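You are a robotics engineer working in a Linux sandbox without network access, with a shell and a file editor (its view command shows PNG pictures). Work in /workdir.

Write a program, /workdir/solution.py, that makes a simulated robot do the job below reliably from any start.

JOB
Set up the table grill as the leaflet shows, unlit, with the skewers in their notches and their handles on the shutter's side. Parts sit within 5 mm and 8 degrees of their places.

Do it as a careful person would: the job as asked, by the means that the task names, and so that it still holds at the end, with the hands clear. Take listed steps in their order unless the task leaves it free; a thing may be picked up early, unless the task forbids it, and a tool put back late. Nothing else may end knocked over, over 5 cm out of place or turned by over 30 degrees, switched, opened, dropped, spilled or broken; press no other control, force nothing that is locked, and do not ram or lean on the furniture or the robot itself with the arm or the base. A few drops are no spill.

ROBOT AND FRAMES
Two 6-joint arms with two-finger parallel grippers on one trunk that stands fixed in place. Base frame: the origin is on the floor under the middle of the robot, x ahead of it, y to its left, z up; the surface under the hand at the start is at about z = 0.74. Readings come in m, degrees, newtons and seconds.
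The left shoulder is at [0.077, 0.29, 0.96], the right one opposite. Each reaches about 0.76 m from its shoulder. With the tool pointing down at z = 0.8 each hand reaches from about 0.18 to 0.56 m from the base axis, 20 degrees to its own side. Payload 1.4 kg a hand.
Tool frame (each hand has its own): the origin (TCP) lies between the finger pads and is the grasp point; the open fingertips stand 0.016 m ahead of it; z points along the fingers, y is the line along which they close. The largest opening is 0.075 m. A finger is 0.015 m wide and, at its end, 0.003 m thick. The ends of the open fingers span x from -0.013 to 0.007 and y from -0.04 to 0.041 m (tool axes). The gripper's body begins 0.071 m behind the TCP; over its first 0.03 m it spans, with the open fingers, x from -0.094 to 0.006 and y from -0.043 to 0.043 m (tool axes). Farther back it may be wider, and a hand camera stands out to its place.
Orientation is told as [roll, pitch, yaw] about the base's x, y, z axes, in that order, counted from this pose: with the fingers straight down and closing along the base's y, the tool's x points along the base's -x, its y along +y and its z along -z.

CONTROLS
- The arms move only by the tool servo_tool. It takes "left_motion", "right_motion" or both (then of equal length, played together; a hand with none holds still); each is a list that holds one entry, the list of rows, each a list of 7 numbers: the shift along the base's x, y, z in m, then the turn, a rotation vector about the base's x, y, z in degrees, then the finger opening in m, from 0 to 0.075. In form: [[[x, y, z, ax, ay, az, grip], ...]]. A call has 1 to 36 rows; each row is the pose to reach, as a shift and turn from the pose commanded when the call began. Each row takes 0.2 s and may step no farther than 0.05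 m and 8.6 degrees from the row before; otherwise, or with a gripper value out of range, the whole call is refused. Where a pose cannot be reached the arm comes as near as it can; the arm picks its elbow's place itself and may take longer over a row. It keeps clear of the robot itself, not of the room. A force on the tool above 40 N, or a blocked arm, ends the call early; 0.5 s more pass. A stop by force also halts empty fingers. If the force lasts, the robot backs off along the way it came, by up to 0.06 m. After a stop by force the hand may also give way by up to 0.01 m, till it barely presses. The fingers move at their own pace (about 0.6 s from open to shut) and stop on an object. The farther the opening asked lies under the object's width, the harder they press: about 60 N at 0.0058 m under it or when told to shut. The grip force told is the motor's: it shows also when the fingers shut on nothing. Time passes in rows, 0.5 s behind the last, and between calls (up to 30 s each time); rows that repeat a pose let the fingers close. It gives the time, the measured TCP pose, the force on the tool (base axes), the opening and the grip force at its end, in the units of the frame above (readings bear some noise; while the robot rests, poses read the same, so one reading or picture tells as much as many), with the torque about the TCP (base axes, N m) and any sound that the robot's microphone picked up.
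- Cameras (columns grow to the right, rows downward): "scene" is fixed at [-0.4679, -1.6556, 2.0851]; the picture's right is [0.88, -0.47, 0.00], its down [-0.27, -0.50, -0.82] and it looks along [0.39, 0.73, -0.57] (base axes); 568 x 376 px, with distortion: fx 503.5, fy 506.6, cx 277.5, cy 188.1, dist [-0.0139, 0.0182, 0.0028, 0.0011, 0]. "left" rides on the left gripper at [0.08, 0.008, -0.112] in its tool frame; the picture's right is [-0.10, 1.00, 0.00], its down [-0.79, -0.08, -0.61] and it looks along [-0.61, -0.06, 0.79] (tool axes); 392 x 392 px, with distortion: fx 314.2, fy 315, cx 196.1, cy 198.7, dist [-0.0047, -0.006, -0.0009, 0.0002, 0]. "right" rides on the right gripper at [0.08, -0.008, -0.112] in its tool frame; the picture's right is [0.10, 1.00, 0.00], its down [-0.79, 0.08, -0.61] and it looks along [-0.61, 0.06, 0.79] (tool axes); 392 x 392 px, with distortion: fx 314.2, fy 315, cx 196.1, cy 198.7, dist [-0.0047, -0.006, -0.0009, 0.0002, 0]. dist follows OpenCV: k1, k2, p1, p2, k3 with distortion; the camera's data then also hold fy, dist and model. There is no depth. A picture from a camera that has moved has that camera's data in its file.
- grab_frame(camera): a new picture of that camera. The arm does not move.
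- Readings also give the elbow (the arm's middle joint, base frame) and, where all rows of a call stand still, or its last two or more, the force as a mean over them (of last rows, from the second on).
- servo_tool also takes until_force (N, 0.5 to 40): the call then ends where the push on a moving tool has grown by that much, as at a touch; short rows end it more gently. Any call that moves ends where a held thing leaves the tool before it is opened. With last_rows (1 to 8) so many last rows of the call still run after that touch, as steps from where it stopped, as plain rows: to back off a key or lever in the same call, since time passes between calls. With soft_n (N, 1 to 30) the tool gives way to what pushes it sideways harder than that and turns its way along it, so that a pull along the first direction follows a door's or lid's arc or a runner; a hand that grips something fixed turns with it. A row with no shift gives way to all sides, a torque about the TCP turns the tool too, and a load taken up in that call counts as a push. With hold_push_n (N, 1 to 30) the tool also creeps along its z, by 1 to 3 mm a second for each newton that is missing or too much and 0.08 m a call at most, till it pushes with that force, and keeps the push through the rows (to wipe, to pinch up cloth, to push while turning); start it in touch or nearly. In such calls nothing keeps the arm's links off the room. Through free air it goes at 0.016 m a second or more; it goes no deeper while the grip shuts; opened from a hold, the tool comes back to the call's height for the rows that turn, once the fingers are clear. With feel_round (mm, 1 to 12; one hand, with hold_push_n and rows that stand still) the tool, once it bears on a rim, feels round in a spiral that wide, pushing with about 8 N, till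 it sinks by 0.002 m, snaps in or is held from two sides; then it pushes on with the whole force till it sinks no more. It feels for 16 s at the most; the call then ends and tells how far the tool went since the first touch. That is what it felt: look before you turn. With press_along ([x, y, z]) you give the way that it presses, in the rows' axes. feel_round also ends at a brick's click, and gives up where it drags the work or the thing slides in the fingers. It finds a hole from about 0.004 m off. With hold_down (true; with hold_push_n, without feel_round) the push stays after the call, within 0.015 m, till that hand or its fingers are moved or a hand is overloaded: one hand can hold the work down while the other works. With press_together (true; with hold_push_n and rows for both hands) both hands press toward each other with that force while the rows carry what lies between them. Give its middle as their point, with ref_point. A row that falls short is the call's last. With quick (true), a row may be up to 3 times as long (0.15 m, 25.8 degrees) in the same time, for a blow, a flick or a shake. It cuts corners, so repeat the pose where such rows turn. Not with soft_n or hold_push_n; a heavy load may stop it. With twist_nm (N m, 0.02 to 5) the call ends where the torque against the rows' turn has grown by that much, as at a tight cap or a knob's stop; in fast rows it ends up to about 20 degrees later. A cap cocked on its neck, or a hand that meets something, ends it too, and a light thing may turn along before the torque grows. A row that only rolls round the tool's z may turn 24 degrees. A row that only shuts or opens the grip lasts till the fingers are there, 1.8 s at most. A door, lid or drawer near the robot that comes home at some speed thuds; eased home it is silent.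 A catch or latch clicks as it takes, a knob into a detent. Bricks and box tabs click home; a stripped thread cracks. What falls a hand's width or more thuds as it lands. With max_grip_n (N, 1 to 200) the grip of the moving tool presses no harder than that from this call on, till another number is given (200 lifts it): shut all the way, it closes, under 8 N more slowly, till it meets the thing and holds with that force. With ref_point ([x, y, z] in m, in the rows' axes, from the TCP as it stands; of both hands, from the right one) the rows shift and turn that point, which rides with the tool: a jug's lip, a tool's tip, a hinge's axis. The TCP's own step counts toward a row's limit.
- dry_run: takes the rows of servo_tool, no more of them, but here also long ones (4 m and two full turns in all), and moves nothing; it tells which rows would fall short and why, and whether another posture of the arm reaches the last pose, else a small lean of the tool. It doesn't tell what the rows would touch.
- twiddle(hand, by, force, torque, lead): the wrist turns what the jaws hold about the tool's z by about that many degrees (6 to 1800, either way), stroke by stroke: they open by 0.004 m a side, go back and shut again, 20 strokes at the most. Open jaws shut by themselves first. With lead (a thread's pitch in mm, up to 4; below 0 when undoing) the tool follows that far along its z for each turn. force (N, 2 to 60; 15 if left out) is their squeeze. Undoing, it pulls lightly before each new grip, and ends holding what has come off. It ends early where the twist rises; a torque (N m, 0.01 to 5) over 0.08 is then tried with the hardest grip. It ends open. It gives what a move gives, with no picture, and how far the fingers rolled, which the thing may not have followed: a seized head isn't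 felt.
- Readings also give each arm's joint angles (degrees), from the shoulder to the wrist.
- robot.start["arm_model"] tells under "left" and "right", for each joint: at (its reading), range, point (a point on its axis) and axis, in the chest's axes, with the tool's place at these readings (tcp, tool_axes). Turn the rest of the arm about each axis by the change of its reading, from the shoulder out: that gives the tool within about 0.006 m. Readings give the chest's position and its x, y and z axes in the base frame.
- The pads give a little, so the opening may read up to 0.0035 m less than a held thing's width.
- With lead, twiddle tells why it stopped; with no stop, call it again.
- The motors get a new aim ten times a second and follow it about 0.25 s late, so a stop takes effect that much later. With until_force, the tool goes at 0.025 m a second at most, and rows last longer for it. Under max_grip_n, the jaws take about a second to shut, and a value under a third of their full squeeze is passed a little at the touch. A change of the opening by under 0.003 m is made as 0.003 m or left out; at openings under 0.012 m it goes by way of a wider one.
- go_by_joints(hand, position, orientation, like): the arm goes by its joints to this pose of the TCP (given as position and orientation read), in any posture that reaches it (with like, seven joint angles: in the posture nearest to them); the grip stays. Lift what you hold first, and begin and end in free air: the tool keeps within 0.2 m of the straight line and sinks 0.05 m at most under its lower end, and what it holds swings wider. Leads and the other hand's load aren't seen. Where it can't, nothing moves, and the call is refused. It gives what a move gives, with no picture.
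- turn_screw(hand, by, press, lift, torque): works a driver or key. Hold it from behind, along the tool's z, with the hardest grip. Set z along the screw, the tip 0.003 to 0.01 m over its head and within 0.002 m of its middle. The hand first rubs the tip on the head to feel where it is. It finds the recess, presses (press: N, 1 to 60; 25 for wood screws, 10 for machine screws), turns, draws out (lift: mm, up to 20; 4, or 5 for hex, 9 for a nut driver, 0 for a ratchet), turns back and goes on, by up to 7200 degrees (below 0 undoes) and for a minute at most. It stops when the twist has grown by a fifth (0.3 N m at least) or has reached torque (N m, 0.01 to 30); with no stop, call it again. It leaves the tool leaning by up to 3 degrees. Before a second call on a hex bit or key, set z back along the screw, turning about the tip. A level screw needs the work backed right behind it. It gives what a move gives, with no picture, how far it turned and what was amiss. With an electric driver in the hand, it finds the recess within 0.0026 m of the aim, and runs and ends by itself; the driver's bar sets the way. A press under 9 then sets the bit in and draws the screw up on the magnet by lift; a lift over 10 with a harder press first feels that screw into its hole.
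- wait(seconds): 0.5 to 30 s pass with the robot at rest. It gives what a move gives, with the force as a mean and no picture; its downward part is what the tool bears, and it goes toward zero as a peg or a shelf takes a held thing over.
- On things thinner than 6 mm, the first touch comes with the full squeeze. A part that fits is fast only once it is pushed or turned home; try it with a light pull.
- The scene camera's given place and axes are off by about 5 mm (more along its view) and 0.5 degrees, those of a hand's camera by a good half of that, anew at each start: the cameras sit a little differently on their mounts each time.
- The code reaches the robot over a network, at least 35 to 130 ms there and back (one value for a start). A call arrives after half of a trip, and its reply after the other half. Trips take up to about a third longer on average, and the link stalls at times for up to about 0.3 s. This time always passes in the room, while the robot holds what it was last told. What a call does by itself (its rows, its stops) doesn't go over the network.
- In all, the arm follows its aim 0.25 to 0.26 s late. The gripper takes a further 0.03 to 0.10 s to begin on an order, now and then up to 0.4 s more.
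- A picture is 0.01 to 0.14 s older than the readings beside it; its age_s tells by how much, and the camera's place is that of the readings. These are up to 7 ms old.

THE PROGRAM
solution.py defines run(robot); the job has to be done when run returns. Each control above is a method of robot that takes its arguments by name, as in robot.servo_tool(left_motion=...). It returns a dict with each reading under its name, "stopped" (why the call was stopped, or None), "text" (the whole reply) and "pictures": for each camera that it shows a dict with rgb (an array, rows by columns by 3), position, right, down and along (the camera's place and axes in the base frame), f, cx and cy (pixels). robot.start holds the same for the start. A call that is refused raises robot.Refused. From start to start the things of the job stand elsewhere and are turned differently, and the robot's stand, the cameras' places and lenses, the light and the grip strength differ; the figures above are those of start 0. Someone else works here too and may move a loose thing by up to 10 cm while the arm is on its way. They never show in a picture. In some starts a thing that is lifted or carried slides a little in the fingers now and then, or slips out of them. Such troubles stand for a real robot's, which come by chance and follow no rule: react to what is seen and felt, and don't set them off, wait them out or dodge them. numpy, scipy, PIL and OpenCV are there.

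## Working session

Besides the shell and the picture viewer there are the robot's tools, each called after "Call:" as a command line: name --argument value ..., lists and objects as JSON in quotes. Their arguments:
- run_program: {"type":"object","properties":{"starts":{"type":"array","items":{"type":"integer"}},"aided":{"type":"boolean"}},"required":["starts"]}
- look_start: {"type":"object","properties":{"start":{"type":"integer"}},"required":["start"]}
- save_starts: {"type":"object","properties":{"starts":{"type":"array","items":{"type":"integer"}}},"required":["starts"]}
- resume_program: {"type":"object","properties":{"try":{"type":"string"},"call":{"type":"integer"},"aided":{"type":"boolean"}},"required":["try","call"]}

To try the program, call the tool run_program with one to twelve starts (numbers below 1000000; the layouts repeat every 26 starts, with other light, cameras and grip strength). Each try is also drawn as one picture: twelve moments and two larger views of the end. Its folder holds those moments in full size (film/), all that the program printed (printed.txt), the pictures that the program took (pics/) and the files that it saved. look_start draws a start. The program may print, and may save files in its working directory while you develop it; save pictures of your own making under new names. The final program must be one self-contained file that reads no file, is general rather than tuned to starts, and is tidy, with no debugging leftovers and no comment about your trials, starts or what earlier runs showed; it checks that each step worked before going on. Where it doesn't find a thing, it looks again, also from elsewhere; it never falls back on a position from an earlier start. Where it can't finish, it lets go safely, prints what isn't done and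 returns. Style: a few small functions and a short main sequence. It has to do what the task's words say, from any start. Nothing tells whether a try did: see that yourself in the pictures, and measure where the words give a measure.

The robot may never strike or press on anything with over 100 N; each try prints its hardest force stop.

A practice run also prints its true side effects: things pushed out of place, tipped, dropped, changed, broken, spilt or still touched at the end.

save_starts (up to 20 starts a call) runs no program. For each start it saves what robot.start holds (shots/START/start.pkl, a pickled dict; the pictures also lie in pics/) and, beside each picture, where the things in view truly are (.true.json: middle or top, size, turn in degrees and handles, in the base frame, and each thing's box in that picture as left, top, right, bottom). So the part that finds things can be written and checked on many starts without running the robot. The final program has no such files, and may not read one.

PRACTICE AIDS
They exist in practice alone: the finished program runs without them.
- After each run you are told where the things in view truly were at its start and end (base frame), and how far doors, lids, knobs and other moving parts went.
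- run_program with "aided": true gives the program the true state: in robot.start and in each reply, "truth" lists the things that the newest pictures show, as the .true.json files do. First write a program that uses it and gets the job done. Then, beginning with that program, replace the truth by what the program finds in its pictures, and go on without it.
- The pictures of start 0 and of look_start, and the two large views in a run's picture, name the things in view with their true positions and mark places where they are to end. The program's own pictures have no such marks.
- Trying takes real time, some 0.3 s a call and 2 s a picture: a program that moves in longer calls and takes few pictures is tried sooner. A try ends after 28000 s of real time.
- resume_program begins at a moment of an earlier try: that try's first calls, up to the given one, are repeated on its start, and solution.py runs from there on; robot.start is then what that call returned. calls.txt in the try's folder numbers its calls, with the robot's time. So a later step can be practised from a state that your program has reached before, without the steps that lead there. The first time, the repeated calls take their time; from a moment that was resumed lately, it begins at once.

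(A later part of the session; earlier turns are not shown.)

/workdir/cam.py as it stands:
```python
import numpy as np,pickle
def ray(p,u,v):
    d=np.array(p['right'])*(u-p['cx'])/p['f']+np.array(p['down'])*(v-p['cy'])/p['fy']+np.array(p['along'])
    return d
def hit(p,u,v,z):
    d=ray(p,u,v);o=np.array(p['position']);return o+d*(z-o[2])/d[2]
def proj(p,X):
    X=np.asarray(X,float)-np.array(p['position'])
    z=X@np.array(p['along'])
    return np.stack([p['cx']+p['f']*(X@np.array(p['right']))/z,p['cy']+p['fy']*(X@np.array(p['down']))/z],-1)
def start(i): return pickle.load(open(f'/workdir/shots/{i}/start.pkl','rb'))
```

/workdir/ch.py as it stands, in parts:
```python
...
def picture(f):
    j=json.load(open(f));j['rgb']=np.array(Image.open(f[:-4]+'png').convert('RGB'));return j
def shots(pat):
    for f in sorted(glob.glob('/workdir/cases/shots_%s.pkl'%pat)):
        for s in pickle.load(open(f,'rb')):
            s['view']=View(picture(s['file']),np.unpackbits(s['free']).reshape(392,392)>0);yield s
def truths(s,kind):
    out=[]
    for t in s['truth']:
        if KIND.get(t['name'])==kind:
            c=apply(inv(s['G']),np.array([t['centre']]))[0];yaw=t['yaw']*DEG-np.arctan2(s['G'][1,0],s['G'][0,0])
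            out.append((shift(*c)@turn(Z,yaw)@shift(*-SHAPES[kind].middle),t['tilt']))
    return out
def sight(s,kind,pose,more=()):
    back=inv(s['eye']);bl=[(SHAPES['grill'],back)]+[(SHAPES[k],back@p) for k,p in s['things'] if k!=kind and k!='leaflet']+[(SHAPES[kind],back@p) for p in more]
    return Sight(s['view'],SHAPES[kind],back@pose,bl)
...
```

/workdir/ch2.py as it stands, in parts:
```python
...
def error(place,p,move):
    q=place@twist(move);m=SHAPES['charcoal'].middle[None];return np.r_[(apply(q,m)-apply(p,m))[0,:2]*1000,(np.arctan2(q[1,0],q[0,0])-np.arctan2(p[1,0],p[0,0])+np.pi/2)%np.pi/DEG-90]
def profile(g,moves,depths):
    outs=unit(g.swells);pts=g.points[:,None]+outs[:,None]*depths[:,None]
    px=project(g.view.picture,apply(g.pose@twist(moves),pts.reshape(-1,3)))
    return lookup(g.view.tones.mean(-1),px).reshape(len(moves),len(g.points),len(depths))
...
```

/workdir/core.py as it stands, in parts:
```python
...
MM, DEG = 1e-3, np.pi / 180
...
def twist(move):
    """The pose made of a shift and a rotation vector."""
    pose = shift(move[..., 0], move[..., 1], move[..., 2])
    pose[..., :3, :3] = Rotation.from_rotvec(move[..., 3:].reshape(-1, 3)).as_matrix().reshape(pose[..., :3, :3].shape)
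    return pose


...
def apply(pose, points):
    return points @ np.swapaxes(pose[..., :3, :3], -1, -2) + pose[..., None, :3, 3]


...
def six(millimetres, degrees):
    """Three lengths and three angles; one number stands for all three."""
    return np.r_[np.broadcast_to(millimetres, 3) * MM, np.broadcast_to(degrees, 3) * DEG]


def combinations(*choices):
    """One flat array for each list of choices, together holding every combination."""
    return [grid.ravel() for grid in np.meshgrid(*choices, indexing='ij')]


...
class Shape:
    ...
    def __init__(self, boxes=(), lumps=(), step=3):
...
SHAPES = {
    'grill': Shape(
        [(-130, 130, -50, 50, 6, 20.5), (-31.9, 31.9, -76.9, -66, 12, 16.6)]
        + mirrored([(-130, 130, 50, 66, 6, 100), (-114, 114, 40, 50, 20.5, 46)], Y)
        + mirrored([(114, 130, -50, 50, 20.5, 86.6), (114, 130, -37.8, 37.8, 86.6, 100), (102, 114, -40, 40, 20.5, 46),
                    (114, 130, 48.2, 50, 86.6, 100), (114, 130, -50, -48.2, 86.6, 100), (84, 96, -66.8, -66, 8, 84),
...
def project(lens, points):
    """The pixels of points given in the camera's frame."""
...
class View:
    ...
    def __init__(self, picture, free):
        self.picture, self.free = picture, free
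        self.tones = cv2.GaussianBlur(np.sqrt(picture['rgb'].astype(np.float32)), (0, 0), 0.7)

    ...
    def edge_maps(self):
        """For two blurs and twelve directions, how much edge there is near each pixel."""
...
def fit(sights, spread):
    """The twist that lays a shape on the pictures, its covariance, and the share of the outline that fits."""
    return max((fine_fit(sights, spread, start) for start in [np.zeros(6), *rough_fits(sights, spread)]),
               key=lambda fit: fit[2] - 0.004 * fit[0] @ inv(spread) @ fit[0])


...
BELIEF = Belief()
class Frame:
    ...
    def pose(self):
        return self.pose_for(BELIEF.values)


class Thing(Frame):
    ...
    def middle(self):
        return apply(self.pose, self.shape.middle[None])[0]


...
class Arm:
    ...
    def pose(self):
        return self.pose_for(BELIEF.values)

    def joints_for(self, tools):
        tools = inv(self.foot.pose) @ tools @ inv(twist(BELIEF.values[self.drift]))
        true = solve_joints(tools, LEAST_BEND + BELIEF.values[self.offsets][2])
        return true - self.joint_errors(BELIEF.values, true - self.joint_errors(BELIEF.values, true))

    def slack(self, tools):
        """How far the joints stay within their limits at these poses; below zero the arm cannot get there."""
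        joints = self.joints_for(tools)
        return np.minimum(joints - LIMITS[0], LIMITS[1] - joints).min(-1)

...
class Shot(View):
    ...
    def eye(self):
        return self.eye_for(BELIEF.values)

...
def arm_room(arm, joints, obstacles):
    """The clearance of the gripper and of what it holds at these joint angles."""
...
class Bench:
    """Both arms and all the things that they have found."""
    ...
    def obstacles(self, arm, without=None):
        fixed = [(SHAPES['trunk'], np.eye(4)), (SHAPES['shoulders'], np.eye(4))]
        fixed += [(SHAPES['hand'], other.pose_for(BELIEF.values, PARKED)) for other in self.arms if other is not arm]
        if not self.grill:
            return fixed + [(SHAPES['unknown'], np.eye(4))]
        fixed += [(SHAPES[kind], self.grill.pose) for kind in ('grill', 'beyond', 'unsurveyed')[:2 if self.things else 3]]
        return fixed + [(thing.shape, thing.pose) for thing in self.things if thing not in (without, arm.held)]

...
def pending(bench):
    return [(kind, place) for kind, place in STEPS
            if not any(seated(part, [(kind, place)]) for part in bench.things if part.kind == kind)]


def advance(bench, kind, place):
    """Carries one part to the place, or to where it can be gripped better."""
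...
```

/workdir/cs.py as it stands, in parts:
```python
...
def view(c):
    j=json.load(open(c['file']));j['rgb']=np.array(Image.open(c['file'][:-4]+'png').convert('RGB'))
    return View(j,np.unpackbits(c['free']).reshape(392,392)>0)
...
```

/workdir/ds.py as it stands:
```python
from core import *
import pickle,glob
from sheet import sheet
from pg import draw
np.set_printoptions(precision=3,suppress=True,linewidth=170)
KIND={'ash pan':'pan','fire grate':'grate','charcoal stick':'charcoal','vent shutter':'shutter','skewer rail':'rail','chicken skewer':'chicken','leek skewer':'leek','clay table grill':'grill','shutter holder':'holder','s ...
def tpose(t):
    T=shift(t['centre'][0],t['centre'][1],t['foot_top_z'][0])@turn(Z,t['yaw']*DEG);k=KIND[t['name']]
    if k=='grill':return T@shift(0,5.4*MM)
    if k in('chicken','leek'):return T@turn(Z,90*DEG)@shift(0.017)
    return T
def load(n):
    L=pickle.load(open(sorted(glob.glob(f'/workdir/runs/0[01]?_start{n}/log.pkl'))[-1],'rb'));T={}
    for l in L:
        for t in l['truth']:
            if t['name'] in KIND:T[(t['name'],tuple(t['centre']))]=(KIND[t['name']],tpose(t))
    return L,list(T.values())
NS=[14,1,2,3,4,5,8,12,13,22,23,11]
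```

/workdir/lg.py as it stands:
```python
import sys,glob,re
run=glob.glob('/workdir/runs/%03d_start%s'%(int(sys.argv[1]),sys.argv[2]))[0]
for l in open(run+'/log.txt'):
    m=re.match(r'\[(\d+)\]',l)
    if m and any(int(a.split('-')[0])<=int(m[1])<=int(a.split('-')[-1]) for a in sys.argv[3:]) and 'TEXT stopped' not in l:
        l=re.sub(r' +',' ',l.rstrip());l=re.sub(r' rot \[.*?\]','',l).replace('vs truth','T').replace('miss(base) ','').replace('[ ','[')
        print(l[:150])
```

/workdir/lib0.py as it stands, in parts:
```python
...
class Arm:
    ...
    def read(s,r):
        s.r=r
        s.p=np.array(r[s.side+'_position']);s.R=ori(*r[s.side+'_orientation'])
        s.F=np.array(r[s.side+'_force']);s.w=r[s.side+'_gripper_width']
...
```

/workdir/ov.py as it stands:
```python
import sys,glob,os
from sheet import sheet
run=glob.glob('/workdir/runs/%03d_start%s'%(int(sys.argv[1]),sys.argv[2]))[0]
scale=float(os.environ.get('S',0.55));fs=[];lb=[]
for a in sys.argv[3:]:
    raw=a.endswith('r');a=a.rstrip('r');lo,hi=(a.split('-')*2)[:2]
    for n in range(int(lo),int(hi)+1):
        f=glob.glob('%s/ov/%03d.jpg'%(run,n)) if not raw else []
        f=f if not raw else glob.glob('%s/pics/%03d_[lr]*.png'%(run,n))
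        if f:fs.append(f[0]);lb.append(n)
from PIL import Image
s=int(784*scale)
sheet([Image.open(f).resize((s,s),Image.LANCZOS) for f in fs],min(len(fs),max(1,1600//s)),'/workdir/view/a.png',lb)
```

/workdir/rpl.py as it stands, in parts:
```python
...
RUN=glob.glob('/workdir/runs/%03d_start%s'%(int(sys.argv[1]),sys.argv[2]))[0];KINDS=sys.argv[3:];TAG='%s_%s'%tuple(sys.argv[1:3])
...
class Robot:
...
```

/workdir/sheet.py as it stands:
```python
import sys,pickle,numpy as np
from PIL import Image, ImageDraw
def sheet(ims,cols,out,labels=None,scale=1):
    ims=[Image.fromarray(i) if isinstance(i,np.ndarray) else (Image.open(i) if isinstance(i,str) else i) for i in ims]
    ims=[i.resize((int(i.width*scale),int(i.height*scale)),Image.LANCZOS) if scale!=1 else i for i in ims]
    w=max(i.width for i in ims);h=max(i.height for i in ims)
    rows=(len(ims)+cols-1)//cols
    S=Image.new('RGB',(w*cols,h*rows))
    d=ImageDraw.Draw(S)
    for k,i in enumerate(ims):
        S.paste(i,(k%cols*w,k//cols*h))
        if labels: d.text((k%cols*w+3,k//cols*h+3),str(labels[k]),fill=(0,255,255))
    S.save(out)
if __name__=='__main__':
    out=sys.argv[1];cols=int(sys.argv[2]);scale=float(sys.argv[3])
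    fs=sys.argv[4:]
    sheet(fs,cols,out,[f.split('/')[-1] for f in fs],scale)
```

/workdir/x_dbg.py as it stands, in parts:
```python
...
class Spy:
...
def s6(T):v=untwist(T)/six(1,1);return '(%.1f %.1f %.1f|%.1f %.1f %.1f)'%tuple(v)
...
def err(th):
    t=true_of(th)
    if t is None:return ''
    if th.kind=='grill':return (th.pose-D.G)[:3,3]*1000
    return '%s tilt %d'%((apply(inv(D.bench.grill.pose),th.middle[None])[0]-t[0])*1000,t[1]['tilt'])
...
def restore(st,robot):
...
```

```bash
cd /workdir; cat > ch3.py <<'EOF'
from ch2 import *
x,y,w=combinations(np.arange(-10,10.1,.8),np.arange(-9,9.1,.6),np.arange(-12,12.1,1.5));M=np.c_[x*MM,y*MM,0*x,0*x,0*x,w*DEG]
F=[];V=[]
for s,g,pl,p in C:
    D=np.array((-9,-6,-4,-1.2,1))*MM
    I=np.moveaxis(profile(g,M,D),-1,0);wt=g.votes/g.votes.sum()
    bins=np.rint(np.arctan2(*g.normals.T[::-1])*12/np.pi).astype(int)%12;px=np.rint(project(g.view.picture,apply(g.pose@twist(M),g.points))).astype(int).clip(0,391)
    em=np.array(g.view.edge_maps[1])[bins,px[...,1],px[...,0]]
    F.append(np.array([em@wt,em.clip(0,.1)@wt,(I[2]-I[3]).clip(-.4,.4)@wt,(I[4]-I[3]).clip(-.3,.6)@wt,(I[1]-I[3]).clip(-.4,.4)@wt,(I[0]-I[3]).clip(-.5,.5)@wt,(I[2]-I[3]).clip(-.4,.1)@wt,(I[1]-I[2]).clip(-.4,.1)@wt],np.float32))
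    e=s['eye'][:3,3]-pl[:3,3];V.append(np.arctan(np.hypot(e[0],e[1])/e[2])/DEG)
Er=[np.array([error(pl,p,m) for m in np.r_[np.zeros((1,6)),np.eye(6)[[0,1,5]]*1e-3]]) for s,g,pl,p in C]
pickle.dump((M,F,np.array(V),[e[0] for e in Er]),open('/tmp/F.pkl','wb'))
EOF
cat > ch4.py <<'EOF'
import pickle,numpy as np
from numpy.linalg import norm
np.set_printoptions(precision=1,suppress=True,linewidth=170)
M,F,V,E0=pickle.load(open('/tmp/F.pkl','rb'));M=M[:,[0,1,5]]*(1000,1000,57.3)
def test(w,T=.02):
    E=[]
    for f,e in zip(F,E0):
        sc=np.array(w,np.float32)@f;wt=np.exp((sc-sc.max())/T);E.append(e+wt@M/wt.sum())
    E=np.array(E);d=norm(E[:,:2],axis=1);print(w,'rms',np.sqrt((E**2).mean(0)),'mean',E.mean(0),'top',np.sort(d[V<30])[-4:],'oblique',np.sort(d[V>=30])[-5:])
for w in [(3,0,0,0,0,0,0,0),(0,10,0,0,0,0,0,0),(0,0,1,1,0,0,0,0),(3,0,1,1,0,0,0,0),(0,10,1,1,0,0,0,0),(0,10,1,0,0,0,0,0),(3,0,1,0,0,0,0,0),(3,0,0,0,1,0,0,0),(0,10,0,0,1,0,0,0),(0,10,0,0,0,1,0,0),(0,10,0,0,0,0,2,0),(0,10,0,0,0,0,2,2),(3,0,0,0,0,0,2,2),(0,10,0,.5,0,0,2,2),(0,10,0,.5,0,0,3,0),(0,15,1,.5,0,0,2,1)]:test(w)
EOF
export OMP_NUM_THREADS=1; python ch3.py; python ch4.py
```

```text
(3, 0, 0, 0, 0, 0, 0, 0) rms [3.1 3.3 1.9] mean [-1.   1.6 -0.3] top [7.  7.1 7.2 7.3] oblique [6.5 6.7 7.4 7.8 8.7]
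(0, 10, 0, 0, 0, 0, 0, 0) rms [1.9 1.8 1.6] mean [-0.7  1.  -0.3] top [4.1 4.3 4.5 5.9] oblique [3.5 3.8 4.4 4.4 5.1]
(0, 0, 1, 1, 0, 0, 0, 0) rms [2.1 2.5 1.6] mean [-0.   1.1 -0.1] top [2.5 3.4 3.5 4.6] oblique [6.1 6.5 6.5 6.7 7.7]
(3, 0, 1, 1, 0, 0, 0, 0) rms [2.3 1.8 2.9] mean [-0.4  0.7 -0.5] top [4.1 5.5 6.2 6.5] oblique [4.2 4.6 4.7 4.7 6.5]
(0, 10, 1, 1, 0, 0, 0, 0) rms [2.  1.9 2.3] mean [-0.1  0.9 -0.6] top [3.2 3.3 3.7 5.6] oblique [4.  4.5 4.7 6.  7. ]
(0, 10, 1, 0, 0, 0, 0, 0) rms [2.8 2.1 2.1] mean [-0.5  1.5 -0.7] top [4.8 5.  5.7 5.8] oblique [4.7 5.1 5.4 5.5 5.7]
(3, 0, 1, 0, 0, 0, 0, 0) rms [3.6 2.9 2.3] mean [-1.   2.2 -0.7] top [6.3 6.7 7.6 7.7] oblique [5.8 6.  6.5 7.1 8.4]
(3, 0, 0, 0, 1, 0, 0, 0) rms [3.3 2.5 2.1] mean [-0.8  1.8 -0.5] top [6.5 6.6 6.6 7.8] oblique [5.7 5.8 6.8 8.3 8.3]
(0, 10, 0, 0, 1, 0, 0, 0) rms [2.5 1.9 1.7] mean [-0.5  1.3 -0.5] top [3.9 4.5 4.6 6.1] oblique [4.7 4.9 5.1 5.2 5.8]
(0, 10, 0, 0, 0, 1, 0, 0) rms [2.5 2.  1.9] mean [-0.2  1.4 -0.5] top [4.2 4.5 5.  6.2] oblique [4.6 4.7 4.7 6.  6.1]
(0, 10, 0, 0, 0, 0, 2, 0) rms [2.7 2.1 2. ] mean [-0.5  1.5 -0.7] top [4.7 4.8 5.4 5.7] oblique [4.5 5.  5.1 5.3 6. ]
(0, 10, 0, 0, 0, 0, 2, 2) rms [2.5 2.1 1.7] mean [-0.5  1.5 -0.5] top [4.5 4.6 4.9 6. ] oblique [4.8 5.1 5.6 5.7 6.4]
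(3, 0, 0, 0, 0, 0, 2, 2) rms [3.1 2.3 2. ] mean [-0.8  1.8 -0.7] top [5.2 6.1 6.3 6.6] oblique [5.4 5.8 5.9 6.9 7.3]
(0, 10, 0, 0.5, 0, 0, 2, 2) rms [2.1 1.9 1.6] mean [-0.4  1.3 -0.5] top [3.2 3.9 5.3 6. ] oblique [4.3 4.4 5.2 5.8 6.8]
(0, 10, 0, 0.5, 0, 0, 3, 0) rms [2.2 1.9 2.1] mean [-0.4  1.2 -0.7] top [3.3 3.9 4.7 5.7] oblique [4.2 4.5 4.7 4.9 7.4]
(0, 15, 1, 0.5, 0, 0, 2, 1) rms [2.3 2.1 2. ] mean [-0.4  1.4 -0.7] top [3.8 3.9 4.9 6.2] oblique [4.8 4.8 5.6 5.7 7.1]
```

```bash
cd /workdir; cat > ch5.py <<'EOF'
from ch import *
ims=[];O=[]
for s in shots('charcoal_19_*'):
    if s['stage']=='find_again':
        for p,tilt in truths(s,'charcoal'):
            if p[2,3]<.01 and tilt<2 and norm((p-s['tool'])[:2,3])<.06:
                g=sight(s,'charcoal',p)
                if len(g.points)<60:continue
                mv=fit([g],np.diag(six((3,3,1),(.5,.5,2))**2))[0];q=p@twist(mv);g=sight(s,'charcoal',q)
                px=project(s['view'].picture,apply(g.pose,g.points))
                src=project(s['view'].picture,apply(g.pose,np.array([[-.05,-.02,.0115],[.05,-.02,.0115],[.05,.02,.0115],[-.05,.02,.0115]])))
                H=cv2.getPerspectiveTransform(np.float32(src),np.float32([[0,120],[300,120],[300,0],[0,0]]))
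                im=Image.fromarray(np.uint8(cv2.warpPerspective(s['view'].picture['rgb'],H,(300,120),flags=cv2.INTER_CUBIC)*1.0));d=ImageDraw.Draw(im)
                for x,y in cv2.perspectiveTransform(px[None],H)[0]:d.point((x,y),fill=(0,255,0))
                e=(inv(q)@s['eye'])[:3,3]
                d.text((0,0),'%s %d eye %.0f %.0f dx %.1f'%(s['tag'][3:],s['n'],*np.arctan(e[:2]/e[2])/DEG,mv[0]*1000),fill=(255,0,0));ims.append(im)
print(len(ims));ims=ims[:30]
W=Image.new('RGB',(1500,720))
for i,im in enumerate(ims):W.paste(im,(i%5*300,i//5*120))
W.save('view/a.png')
EOF
export OMP_NUM_THREADS=1; python ch5.py
```

```text
0
```

View /workdir/view/a.png

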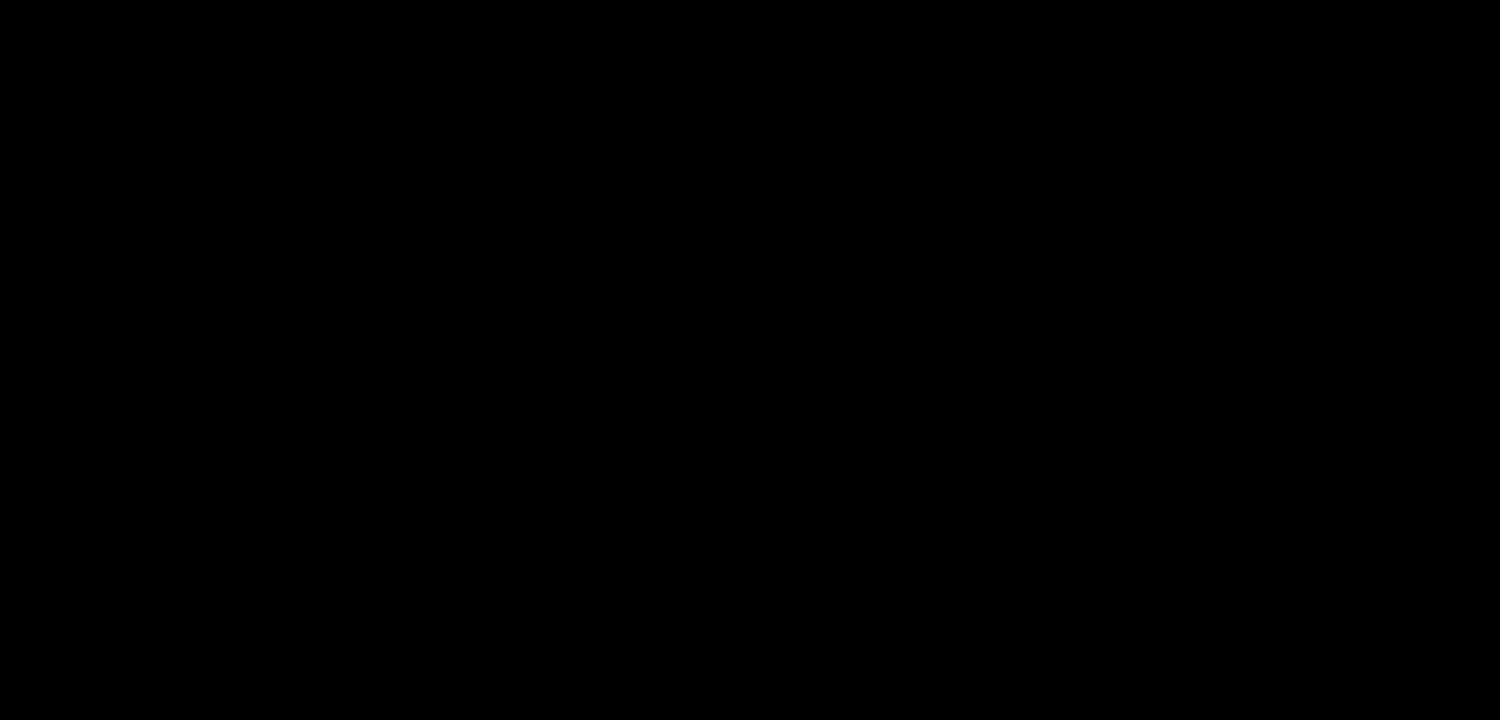

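```bash
cd /workdir; sed -i "s/s\['stage'\]=='find_again'/s['stage'] in('take','reach_for','advance')/" ch5.py; export OMP_NUM_THREADS=1; python ch5.py
```

```text
31
```

View /workdir/view/a.png

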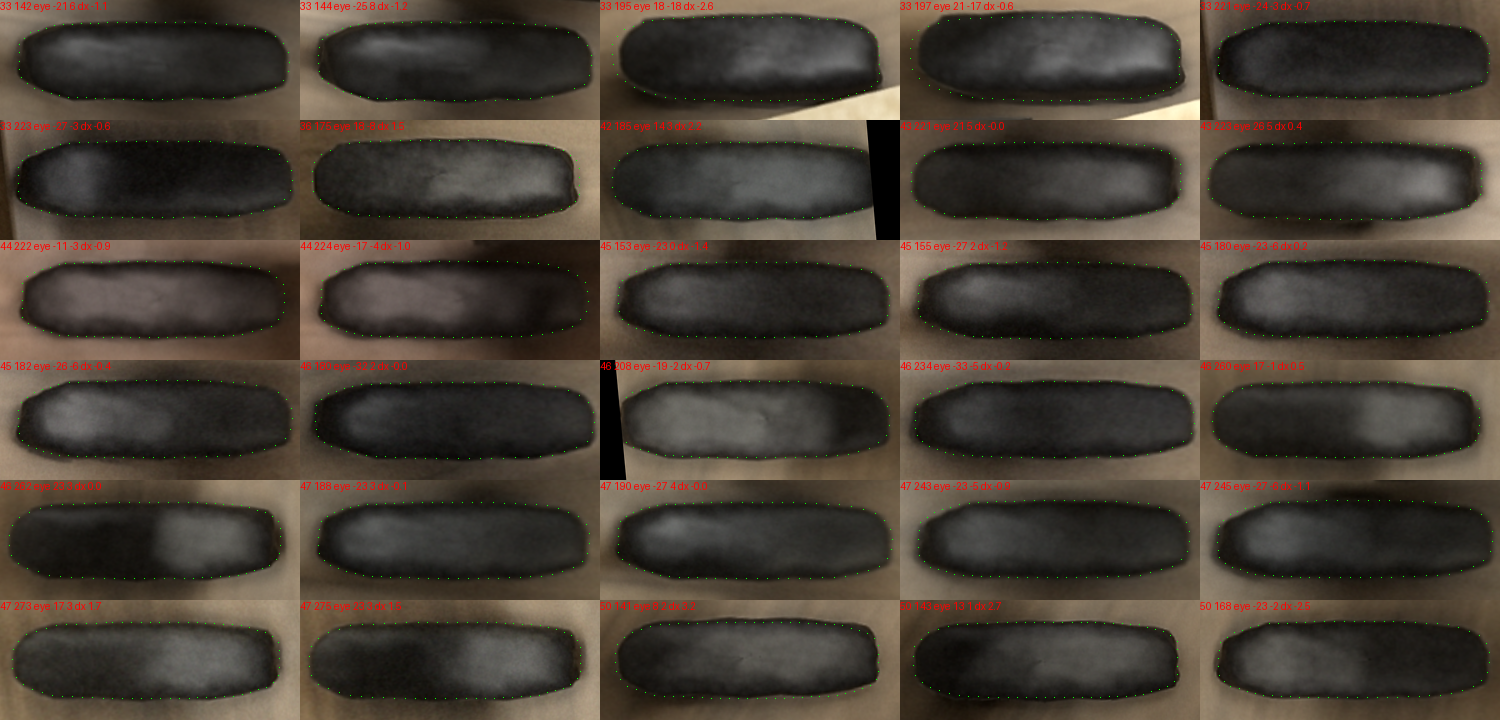

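```bash
cd /workdir; cat > ch6.py <<'EOF'
from ch import *
pick=None
for s in shots('charcoal_19_*'):
    T=truths(s,'charcoal')
    if s['stage']=='advance' or s['stage']=='take':
        p=min(T,key=lambda t:norm((t[0]-s['tool'])[:3,3]))[0];pick=np.arcsin(s['tool'][2,1])/DEG;rows=[]
    if s['held'] is not None and s['held'] is not False:
        b=s['things'][s['held']][1];p,tilt=min(T,key=lambda t:norm((t[0]-b)[:3,3]));m=SHAPES['charcoal'].middle[None]
        e=(apply(b,m)-apply(p,m))[0]@s['tool'][:3,:3]*1000;rows.append('%.0f,%.0f,%.0f'%tuple(e))
        if len(rows)==3:print(s['tag'][3:],s['n'],'w%.1f'%(s['width']*1000),'pick lean %.0f'%pick,'now %.0f'%(np.arcsin(s['tool'][2,1])/DEG),'bel roll %.0f pitch %.0f'%(np.arcsin(b[2,1])/DEG*np.sign(b[:3,1]@s['tool'][:3,1]),np.arcsin(b[2,0])/DEG),'true',tilt,'err(tool)',*rows)
EOF
export OMP_NUM_THREADS=1; python ch6.py
```

```text
33 158 w23.6 pick lean -0 now 1 bel roll 0 pitch 0 true 2 err(tool) -2,1,1 -1,1,1 -1,1,2
33 184 w23.6 pick lean -0 now -8 bel roll -8 pitch 0 true 9 err(tool) -1,0,1 -1,0,2 0,0,1
33 210 w23.2 pick lean -16 now 6 bel roll 8 pitch -1 true 20 err(tool) -2,1,-1 -2,-0,-0 -3,-0,1
33 236 w23.6 pick lean -0 now 0 bel roll -0 pitch -0 true 1 err(tool) -0,1,0 -1,-0,1 -1,0,1
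33 260 w23.6 pick lean 0 now -4 bel roll -4 pitch -0 true 5 err(tool) -1,-1,2 -1,-1,2 -1,-1,2
36 165 w23.6 pick lean 0 now 4 bel roll 4 pitch -0 true 2 err(tool) -1,-1,2 0,-0,2 0,0,2
36 196 w21.3 pick lean -8 now 7 bel roll 8 pitch 0 true 15 err(tool) 0,-1,2 -1,-1,1 -1,0,1
36 221 w23.2 pick lean -0 now -8 bel roll -8 pitch -0 true 11 err(tool) -2,-1,1 -1,-1,1 -1,-1,0
36 247 w23.6 pick lean -8 now 8 bel roll 8 pitch 0 true 15 err(tool) -3,1,4 -2,1,4 -1,0,4
42 198 w22.0 pick lean -0 now 30 bel roll 28 pitch 0 true 31 err(tool) 1,-0,3 2,-0,2 0,0,2
43 236 w23.4 pick lean 8 now 6 bel roll 4 pitch 0 true 2 err(tool) -1,1,-0 -1,1,-0 -0,1,1
43 264 w21.6 pick lean -0 now -9 bel roll -9 pitch 1 true 7 err(tool) -0,-1,3 -1,-1,2 -2,-1,3
43 294 w23.4 pick lean -0 now -0 bel roll -0 pitch 0 true 1 err(tool) -0,-0,1 -0,-0,1 -0,-1,1
43 319 w23.4 pick lean -0 now 8 bel roll 8 pitch 0 true 8 err(tool) -1,-0,1 0,-1,0 1,-1,-1
44 181 w23.4 pick lean -0 now 12 bel roll 12 pitch 0 true 13 err(tool) 1,-1,-2 2,-1,-2 1,-1,-3
44 211 w21.3 pick lean -0 now -19 bel roll -20 pitch -0 true 19 err(tool) -2,1,3 -2,0,3 -2,0,3
45 168 w23.8 pick lean 0 now 4 bel roll 3 pitch 2 true 5 err(tool) 0,-0,2 1,1,1 -0,1,1
45 196 w23.4 pick lean 8 now -2 bel roll -4 pitch 0 true 12 err(tool) 2,1,1 -0,-0,1 0,-0,0
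45 221 w23.4 pick lean -0 now -3 bel roll -4 pitch -0 true 2 err(tool) 0,1,1 1,1,1 1,0,0
45 247 w23.4 pick lean -0 now 4 bel roll 4 pitch 0 true 4 err(tool) -2,-1,1 -1,0,1 0,-1,-0
46 195 w23.8 pick lean -0 now 4 bel roll 4 pitch -0 true 4 err(tool) 1,0,-0 1,0,-1 1,1,-0
46 221 w21.3 pick lean -0 now -7 bel roll -8 pitch -0 true 8 err(tool) -1,1,1 -1,1,1 -1,1,0
46 249 w23.5 pick lean 8 now -3 bel roll -4 pitch 0 true 11 err(tool) 1,-1,-1 0,-0,-1 1,-1,0
46 275 w23.5 pick lean 0 now 4 bel roll 4 pitch 0 true 5 err(tool) -1,1,2 -1,1,1 -1,1,1
47 204 w23.8 pick lean -0 now -3 bel roll -4 pitch -0 true 3 err(tool) -1,-1,2 -2,1,2 -2,1,2
47 232 w23.5 pick lean -0 now -7 bel roll -8 pitch 0 true 8 err(tool) -1,0,3 -1,-0,2 -1,0,2
47 258 w23.3 pick lean 8 now -6 bel roll -8 pitch -0 true 15 err(tool) 1,2,1 -0,1,-1 -1,1,0
47 330 w22.0 pick lean -0 now 0 bel roll -0 pitch -0 true 92 err(tool) -0,1,2 -4,-0,2 -4,-1,2
47 353 w22.9 pick lean -0 now 4 bel roll 4 pitch -0 true 95 err(tool) -2,-1,1 -1,0,2 -1,-1,2
50 156 w23.6 pick lean -0 now 8 bel roll 8 pitch -0 true 7 err(tool) -0,-0,2 -1,0,2 -0,0,3
50 183 w23.8 pick lean 0 now 4 bel roll 4 pitch 0 true 5 err(tool) -1,-0,1 -1,-0,1 -2,-0,2
50 209 w23.4 pick lean 8 now -4 bel roll -4 pitch -1 true 11 err(tool) -1,0,1 -2,0,2 -1,1,2
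```

```bash
cd /workdir; echo 43; python lg.py 19 43 500-551 | grep -vE " go |cheapest|loc . grill" | cut -c1-105 | head -42; echo 45; python lg.py 19 45 378-390 | grep -vE " move "| cut -c1-125
```

```text
43
[500] grip 75.0 -> 74.6
[502] inspect chicken 0.75 (-1.5 -2.5 0.9|-0.4 -0.0 -0.2)
[502] inspected chicken 0.75/0.77/0.79 err [0.5 0.9 1. ] tilt 0 TRUE [2. -2.5 -0.1] yaw 0 tilt 0
[502] PLACED chicken (-1.5 -2.5 0.9|-0.4 -0.0 -0.2) True
[502] CHECKPOINT 2 cpu 166 wall 1254
[503] grip 52.0 -> 53.8
[505] loc l leek 0.87*/0.86 196 moved (-1.0 5.1 0.9|0.1 -0.1 2.4) T [-1.1 -3. 0.6] tilt 0
[506] move [0.2 -1.5 -1.4] F [-5.1 0.5 0.8]
[507] loc l leek 0.79*/0.82 177 moved (0.2 1.4 0.8|-0.4 0.1 0.2) T [-1.4 -4.5 0.8] tilt 0
[508] move [0.8 0.6 1.6] F [-6.5 0.4 0.6]
[509] move [-0.3 0.6 -0.7] F [3.7 -0.3 -0.6]
[510] grip 0.0 -> 27.8
[511] move [-1.8 0.3 -4. ] F [-1.1 0. -1. ]
[513] loc l leek 0.71*/0.77/0.78 140 moved (0.6 1.2 -0.1|4.5 1.3 0.6) T [1.7 -5.9 5.3] tilt 15
[513] release (-0.0 1.5 1.1|8.0 -0.0 0.0) opening 38
[515] move [-0.5 0.2 2.8] F [-0.7 -0.7 0.8]
[516] loc l leek 0.72*/0.73/0.73 140 moved (-0.5 0.0 0.0|0.2 0.1 -0.1) T [-1.3 -7.3 2.7] tilt 9
[517] move [0.5 0.4 0.1] F [0.3 -0.9 0.9]
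[518] move [2.3 -1.1 2.8] F [-1.5 -0.8 5.7]
[519] move [3.4 -0.8 5.4] F [-3.9 1.6 9.2]
[520] loc l leek 0.50*/0.57/0.59 130 moved (-0.1 -0.0 -0.2|-0.2 -0.1 -0.0) T [-0.1 -8.4 -0.3] tilt 11
[520] bottom leek [1.3 3.8 7.3] top 9.2
[521] move [-1. 1. -7.1] F [0.3 -0.5 -0.9]
[523] loc l leek 0.53/0.72*/0.71 128 moved (1.4 0.2 3.7|-0.3 -6.3 0.2) T [-0.3 -5.4 7.5] tilt 9
[523] release (0.0 1.5 1.1|8.0 -0.0 -0.0) opening 38
[525] move [0.4 -0.3 0.6] F [0.3 0.5 0.7]
[526] loc l leek 0.74*/0.76/0.78 133 moved (1.1 -0.1 -0.3|-0.1 -0.3 0.1) T [1.3 -7.2 3.7] tilt 5
[527] move [1.7 0.3 0.4] F [-0.5 0.2 1.9]
[528] move [2.6 -0.4 3.7] F [-1.7 1.1 4.1]
[529] move [2.9 -1.3 5.1] F [-4.5 4. 9.6]
[530] loc l leek 0.52*/0.58/0.56 128 moved (0.1 0.0 0.1|-0.1 -0.1 0.0) T [0.2 -6.6 -0.2] tilt 11
[530] bottom leek [1.4 3.6 7.2] top 8.8
[531] move [-3.1 -1. -8.9] F [1.3 -2. -0.6]
[533] loc l leek 0.64*/0.68/0.66 134 moved (0.1 0.0 -0.2|-0.2 -0.0 0.0) T [0.8 -5.1 4.6] tilt 10
[533] release (0.0 1.5 1.1|8.0 0.0 0.0) opening 38
[535] move [-0.4 -0.2 0.5] F [-0.4 1.1 1.7]
[536] loc l leek 0.52/0.70*/0.69 132 moved (5.0 -0.1 0.1|-0.0 -4.5 0.1) T [-2. -0.6 1. ] tilt 10
[537] move [1.4 -0.7 -0.5] F [-3.1 3.9 -1. ]
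[538] move [0.1 -0.3 1. ] F [0.7 -0.5 0.6]
[539] move [0.2 -0.9 0.7] F [0.2 -1.7 2.6]
[540] loc l leek 0.60/0.81*/0.82 120 moved (-2.9 0.2 3.6|-0.2 -2.2 0.1) T [-0. -4.5 3.2] tilt 5
[540] bottom leek [1.6 -2.6 4.3] top 7.4
45
[378] grip 40.0 -> 41.6
[379] go l [-4.1 67.2 39.4 69.6 28.9 84.6] miss [0. -0.6 1.7 -1.2 -0.4 -0.9] 0.5s
[380] loc l leek 0.85*/0.86 229 moved (-1.6 -0.6 1.2|-0.1 -0.1 0.2) T [-0.2 -0.1 0.7] tilt 0
[382] loc l leek 0.85*/0.82 218 moved (-0.4 1.1 1.1|-0.0 -0.2 -0.2) T [0.1 -1.3 0.8] tilt 0
[385] grip 0.0 -> 25.5
[386] cheapest 0.0 0.0s
[386] FAILED no way to look at the grill
[389] go l [-20.2 34.7 66. 72.8 7.2 -50.1] miss [0.3 0.5 -1. 1. 0.3 0.5] 0.3s
[390] loc l grill 0.87*/0.87 448 moved (2.9 0.3 -0.0|0.1 -0.3 -0.1) T [-1.5 0.2 -0.1]
[390] TROUBLE in cheapest : no way to handle the leek
[390] FAILED no way to handle the leek
```

```bash
cd /workdir; S=0.5 python ov.py 19 43 505 507 513 520; cat > /tmp/d1.py <<'EOF'
import sys;sys.argv=['',19,'45','none']
exec(open('/workdir/rpl.py').read().split("for f in sorted(glob.glob(RUN+'/ck")[0])
f=sorted(glob.glob(RUN+'/ck/*.pkl'),key=lambda f:int(f.split('/')[-1][:-4]))[-1]
st=pickle.load(open(f,'rb'));BELIEF.__init__();b=restore(st,Spy(Robot()))
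_bl=Bench.best_look
def bl(self,arm,tools,worth):
    j=arm.joints_for(tools[arm.slack(tools)>3*DEG][:350]);r=arm_room(arm,j,self.obstacles(arm));print(len(j),np.percentile(r,[10,50,90])*1000,tools[:,:3,3].mean(0)*1000,s6(inv(arm.pose)@arm.held.pose));return _bl(self,arm,tools,worth)
Bench.best_look=bl
try:advance(b,*pending(b)[0])
except Trouble as e:print(e)
EOF
export OMP_NUM_THREADS=1; python /tmp/d1.py
```

```text
294 [30. 30. 30.] [ 291.9 -169.4  898.4] (5.1 0.0 19.7|173.8 -0.0 -46.8)
no way to look at the grill
```

View /workdir/view/a.png

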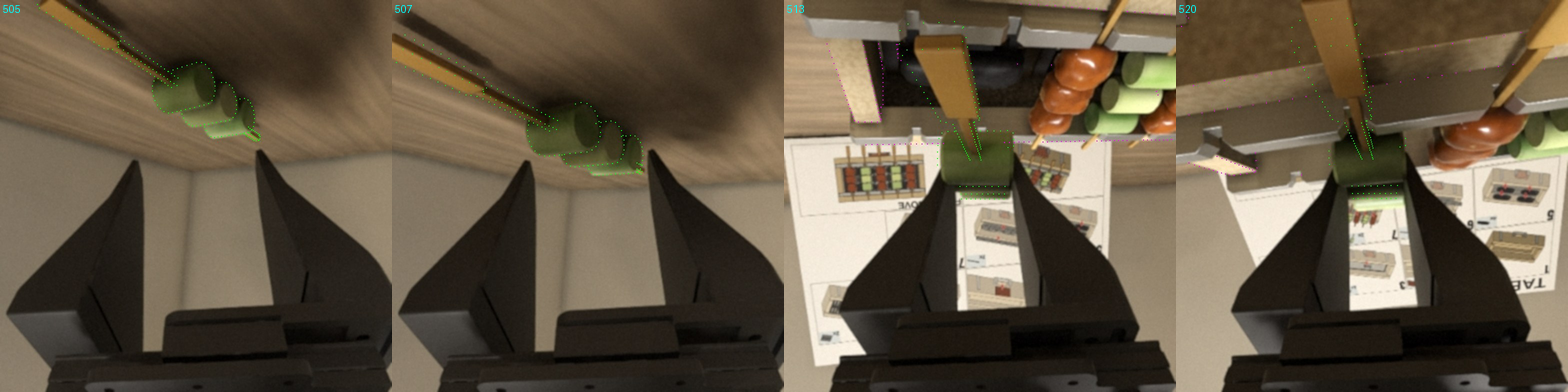

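```bash
cd /workdir; echo 35; python lg.py 19 35 150-170 | grep -vE "cheapest|loc . grill" | cut -c1-125; echo 43; python lg.py 19 43 116-120| cut -c1-125;  python lg.py 19 43 150-158 | grep -vE "loc . (grill|rail|chi|lee|char|pla|hol)"| cut -c1-125; echo 47; python lg.py 19 47 121-125 275-279| grep -v loc| cut -c1-125
```

```text
35
[150] move [0.2 -0.7 2.9] F [-4.9 1.6 -3.6]
[151] move [-0.9 -1.2 1.6] F [-3.6 2.4 -3.1]
[152] move [-0.9 -0.2 2.4] F [-0.6 -0.2 -1.5]
[153] loc l grate 0.92 104 moved (-0.0 0.1 0.0|0.0 -0.1 -0.0) T [-0.1 1.2 0.2] tilt 4
[153] bottom grate [2. -1. 3.] top 3.5
[153] before release TRUE [0. -1.4 7. ] yaw -1 tilt 4
[154] grip 19.2 -> 18.6
[155] move [4.7 -4.5 2.1] F [0.7 -0.3 -1.1]
[156] grip 75.0 -> 74.9
[157] go l [-21.7 48.9 60.4 53.1 10.8 -98.8] miss [-0.1 -0.1 0.5 -0.1 -0.1 0.2] 0.2s
[158] inspect grate 0.94 (-0.6 0.3 -0.2|0.1 0.1 -0.6)
[158] inspected grate 0.94 err [-1. 0.1 -0.2] tilt 0 TRUE [0. -0.4 0. ] yaw -1 tilt 0
[158] PLACED grate (0.6 -0.3 -0.2|-0.2 0.2 179.4) True
[158] CHECKPOINT 12 cpu 50 wall 423
[159] grip 23.0 -> 22.7
[161] go r [-2. 45.8 76.1 56.6 -0.7 90.1] miss [0. -0.4 0.5 -0.2 -0.3 -0.2] 0.2s
[162] loc r grate 0.89*/0.89 730 moved (2.5 -0.6 -0.2|-0.1 0.2 0.9) T [2.2 0.4 0.1] tilt 0
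[163] move [0.1 1.3 -2.2] F [0.4 0.5 0.3]
[164] loc r grate 0.91*/0.91 652 moved (0.4 0.1 -0.1|-0.1 0.0 -0.0) T [2.6 0.5 0. ] tilt 0
[165] move [-1. 0. -0.7] F [-2.4 0.5 1. ]
[166] move [1.9 -0.1 1. ] F [-0.3 -0.2 0.7]
[167] grip 0.0 -> 7.7
[168] move [-1.3 -1.2 -3.6] F [0.3 0.8 -5.1]
[169] STOPPED stopped in row 10 (right hand): the held thing left the tool; the commanded pose is now the measured one
[169] TROUBLE in go : stopped in row 10 (right hand): the held thing left the tool; the commanded pose is now the measured on
[169] FAILED stopped in row 10 (right hand): the held thing left the tool; the commanded pose is now the measured one
43
[116] loc r grate 0.89*/0.89 656 moved (0.3 -0.2 0.0|-0.0 -0.2 -0.1) T [1.8 1.5 0.1] tilt 0
[117] move [-0.4 0.9 0.9] F [-0.4 0.7 0.5]
[118] move [0.7 -0.4 0.3] F [-0.4 0.5 1.1]
[119] grip 0.0 -> 7.8
[120] STOPPED stopped in row 5 (right hand): the held thing left the tool; the commanded pose is now the measured one
[120] TROUBLE in move : stopped in row 5 (right hand): the held thing left the tool; the commanded pose is now the measured o
[120] FAILED stopped in row 5 (right hand): the held thing left the tool; the commanded pose is now the measured one
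[151] go l [-5.7 48.4 40.2 77.6 27.3 -63.7] miss [-0. -1.8 3. -2. -0.1 -0.2] 0.1s
[152] things Counter({'charcoal': 4, 'chicken': 3, 'grate': 2, 'rail': 2, 'leek': 2, 'leaflet': 1, 'pan': 1, 'shutter': 1, 'p
[152] CHECKPOINT 12 cpu 43 wall 370
[152] cheapest 0.3 0.3s
[152] cheapest 0.3 0.0s
[153] grip 23.0 -> 23.4
[155] go r [12. 26. 108.6 42.7 -17. -83. ] miss [-0. 0.2 -0.2 -0.2 0.2 0.4] 0.2s
[156] loc r grate 0.91*/0.91 738 moved (-2.9 1.3 0.6|-0.3 -0.2 -0.6) T [-2.1 -0.4 0.1] tilt 0
[157] move [-0.6 -0.2 0.3] F [-0.1 0.1 0.7]
[158] loc r grate 0.33*/0.36 680 moved (-0.0 0.0 0.0|-0.0 0.0 0.0) T [-20.1 -65.4 0.1] tilt 0
[158] FAILED the grate is not where it was
47
[122] move [1.6 1. -0. ] F [0.7 -1. 0.8]
[123] move [-0.2 1.8 -0.2] F [0. -0.1 1.2]
[124] grip 0.0 -> 7.7
[125] STOPPED stopped in row 5 (right hand): the held thing left the tool; the commanded pose is now the measured one
[125] TROUBLE in move : stopped in row 5 (right hand): the held thing left the tool; the commanded pose is now the measured o
[125] FAILED stopped in row 5 (right hand): the held thing left the tool; the commanded pose is now the measured one
[276] move [-2.2 -0.2 -0.9] F [0.5 -0.9 -0.9]
[277] move [0. -0.4 0.6] F [-2.3 -0.5 0.6]
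[278] grip 0.0 -> 23.8
[279] STOPPED stopped in row 5 (right hand): the held thing left the tool; the commanded pose is now the measured one
[279] TROUBLE in move : stopped in row 5 (right hand): the held thing left the tool; the commanded pose is now the measured o
[279] FAILED stopped in row 5 (right hand): the held thing left the tool; the commanded pose is now the measured one
```

```bash
cd /workdir; python - <<'EOF'
import pickle,numpy as np
np.set_printoptions(precision=3,suppress=True)
rec=pickle.load(open('runs/019_start35/rec.pkl','rb'))
for n in (167,168,169):
    a,r=rec[n-1];print(n,r['clock'],r['right_position'],r['right_orientation'],r['right_gripper_width'],len(a['right_motion'][0]))
print(np.array(rec[168][0]['right_motion'][0])[:14:2,:6])
EOF
grep -n "loc . grate" runs/019_start35/log.txt | sed -n '17,22p' | cut -c1-120; S=0.6 python ov.py 19 35 210 246r
```

```text
167 317.6 [0.516, -0.2729, 0.7638] [1.5, 0.9, -91.0] 0.0077 1
168 319.2 [0.5167, -0.2744, 0.8029] [1.4, 0.2, -91.0] 0.0077 5
169 324.1 [0.5274, -0.1243, 0.9013] [0.9, 1.6, -91.4] 0.0 12
[[ 0.003 -0.     0.028 -0.    -0.002 -0.   ]
 [ 0.002 -0.     0.083 -0.    -0.006 -0.   ]
 [ 0.007  0.038  0.099  0.387  0.263 -0.17 ]
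 [ 0.011  0.093  0.096  0.857  0.734 -0.413]
 [ 0.008  0.149  0.092  1.216  1.284 -0.657]
 [ 0.003  0.176  0.09   1.352  1.582 -0.778]]
389:[318]   loc r grate 0.43*/0.44 750 moved (0.0 0.0 0.0|-0.0 -0.0 -0.0) vs truth [ 1.   1.4 -1. ] tilt 158
424:[356]   loc r grate 0.41*/0.42 731 moved (0.0 0.0 0.0|-0.0 -0.0 -0.0) vs truth [-2.   1.4 -1. ] tilt 158
```

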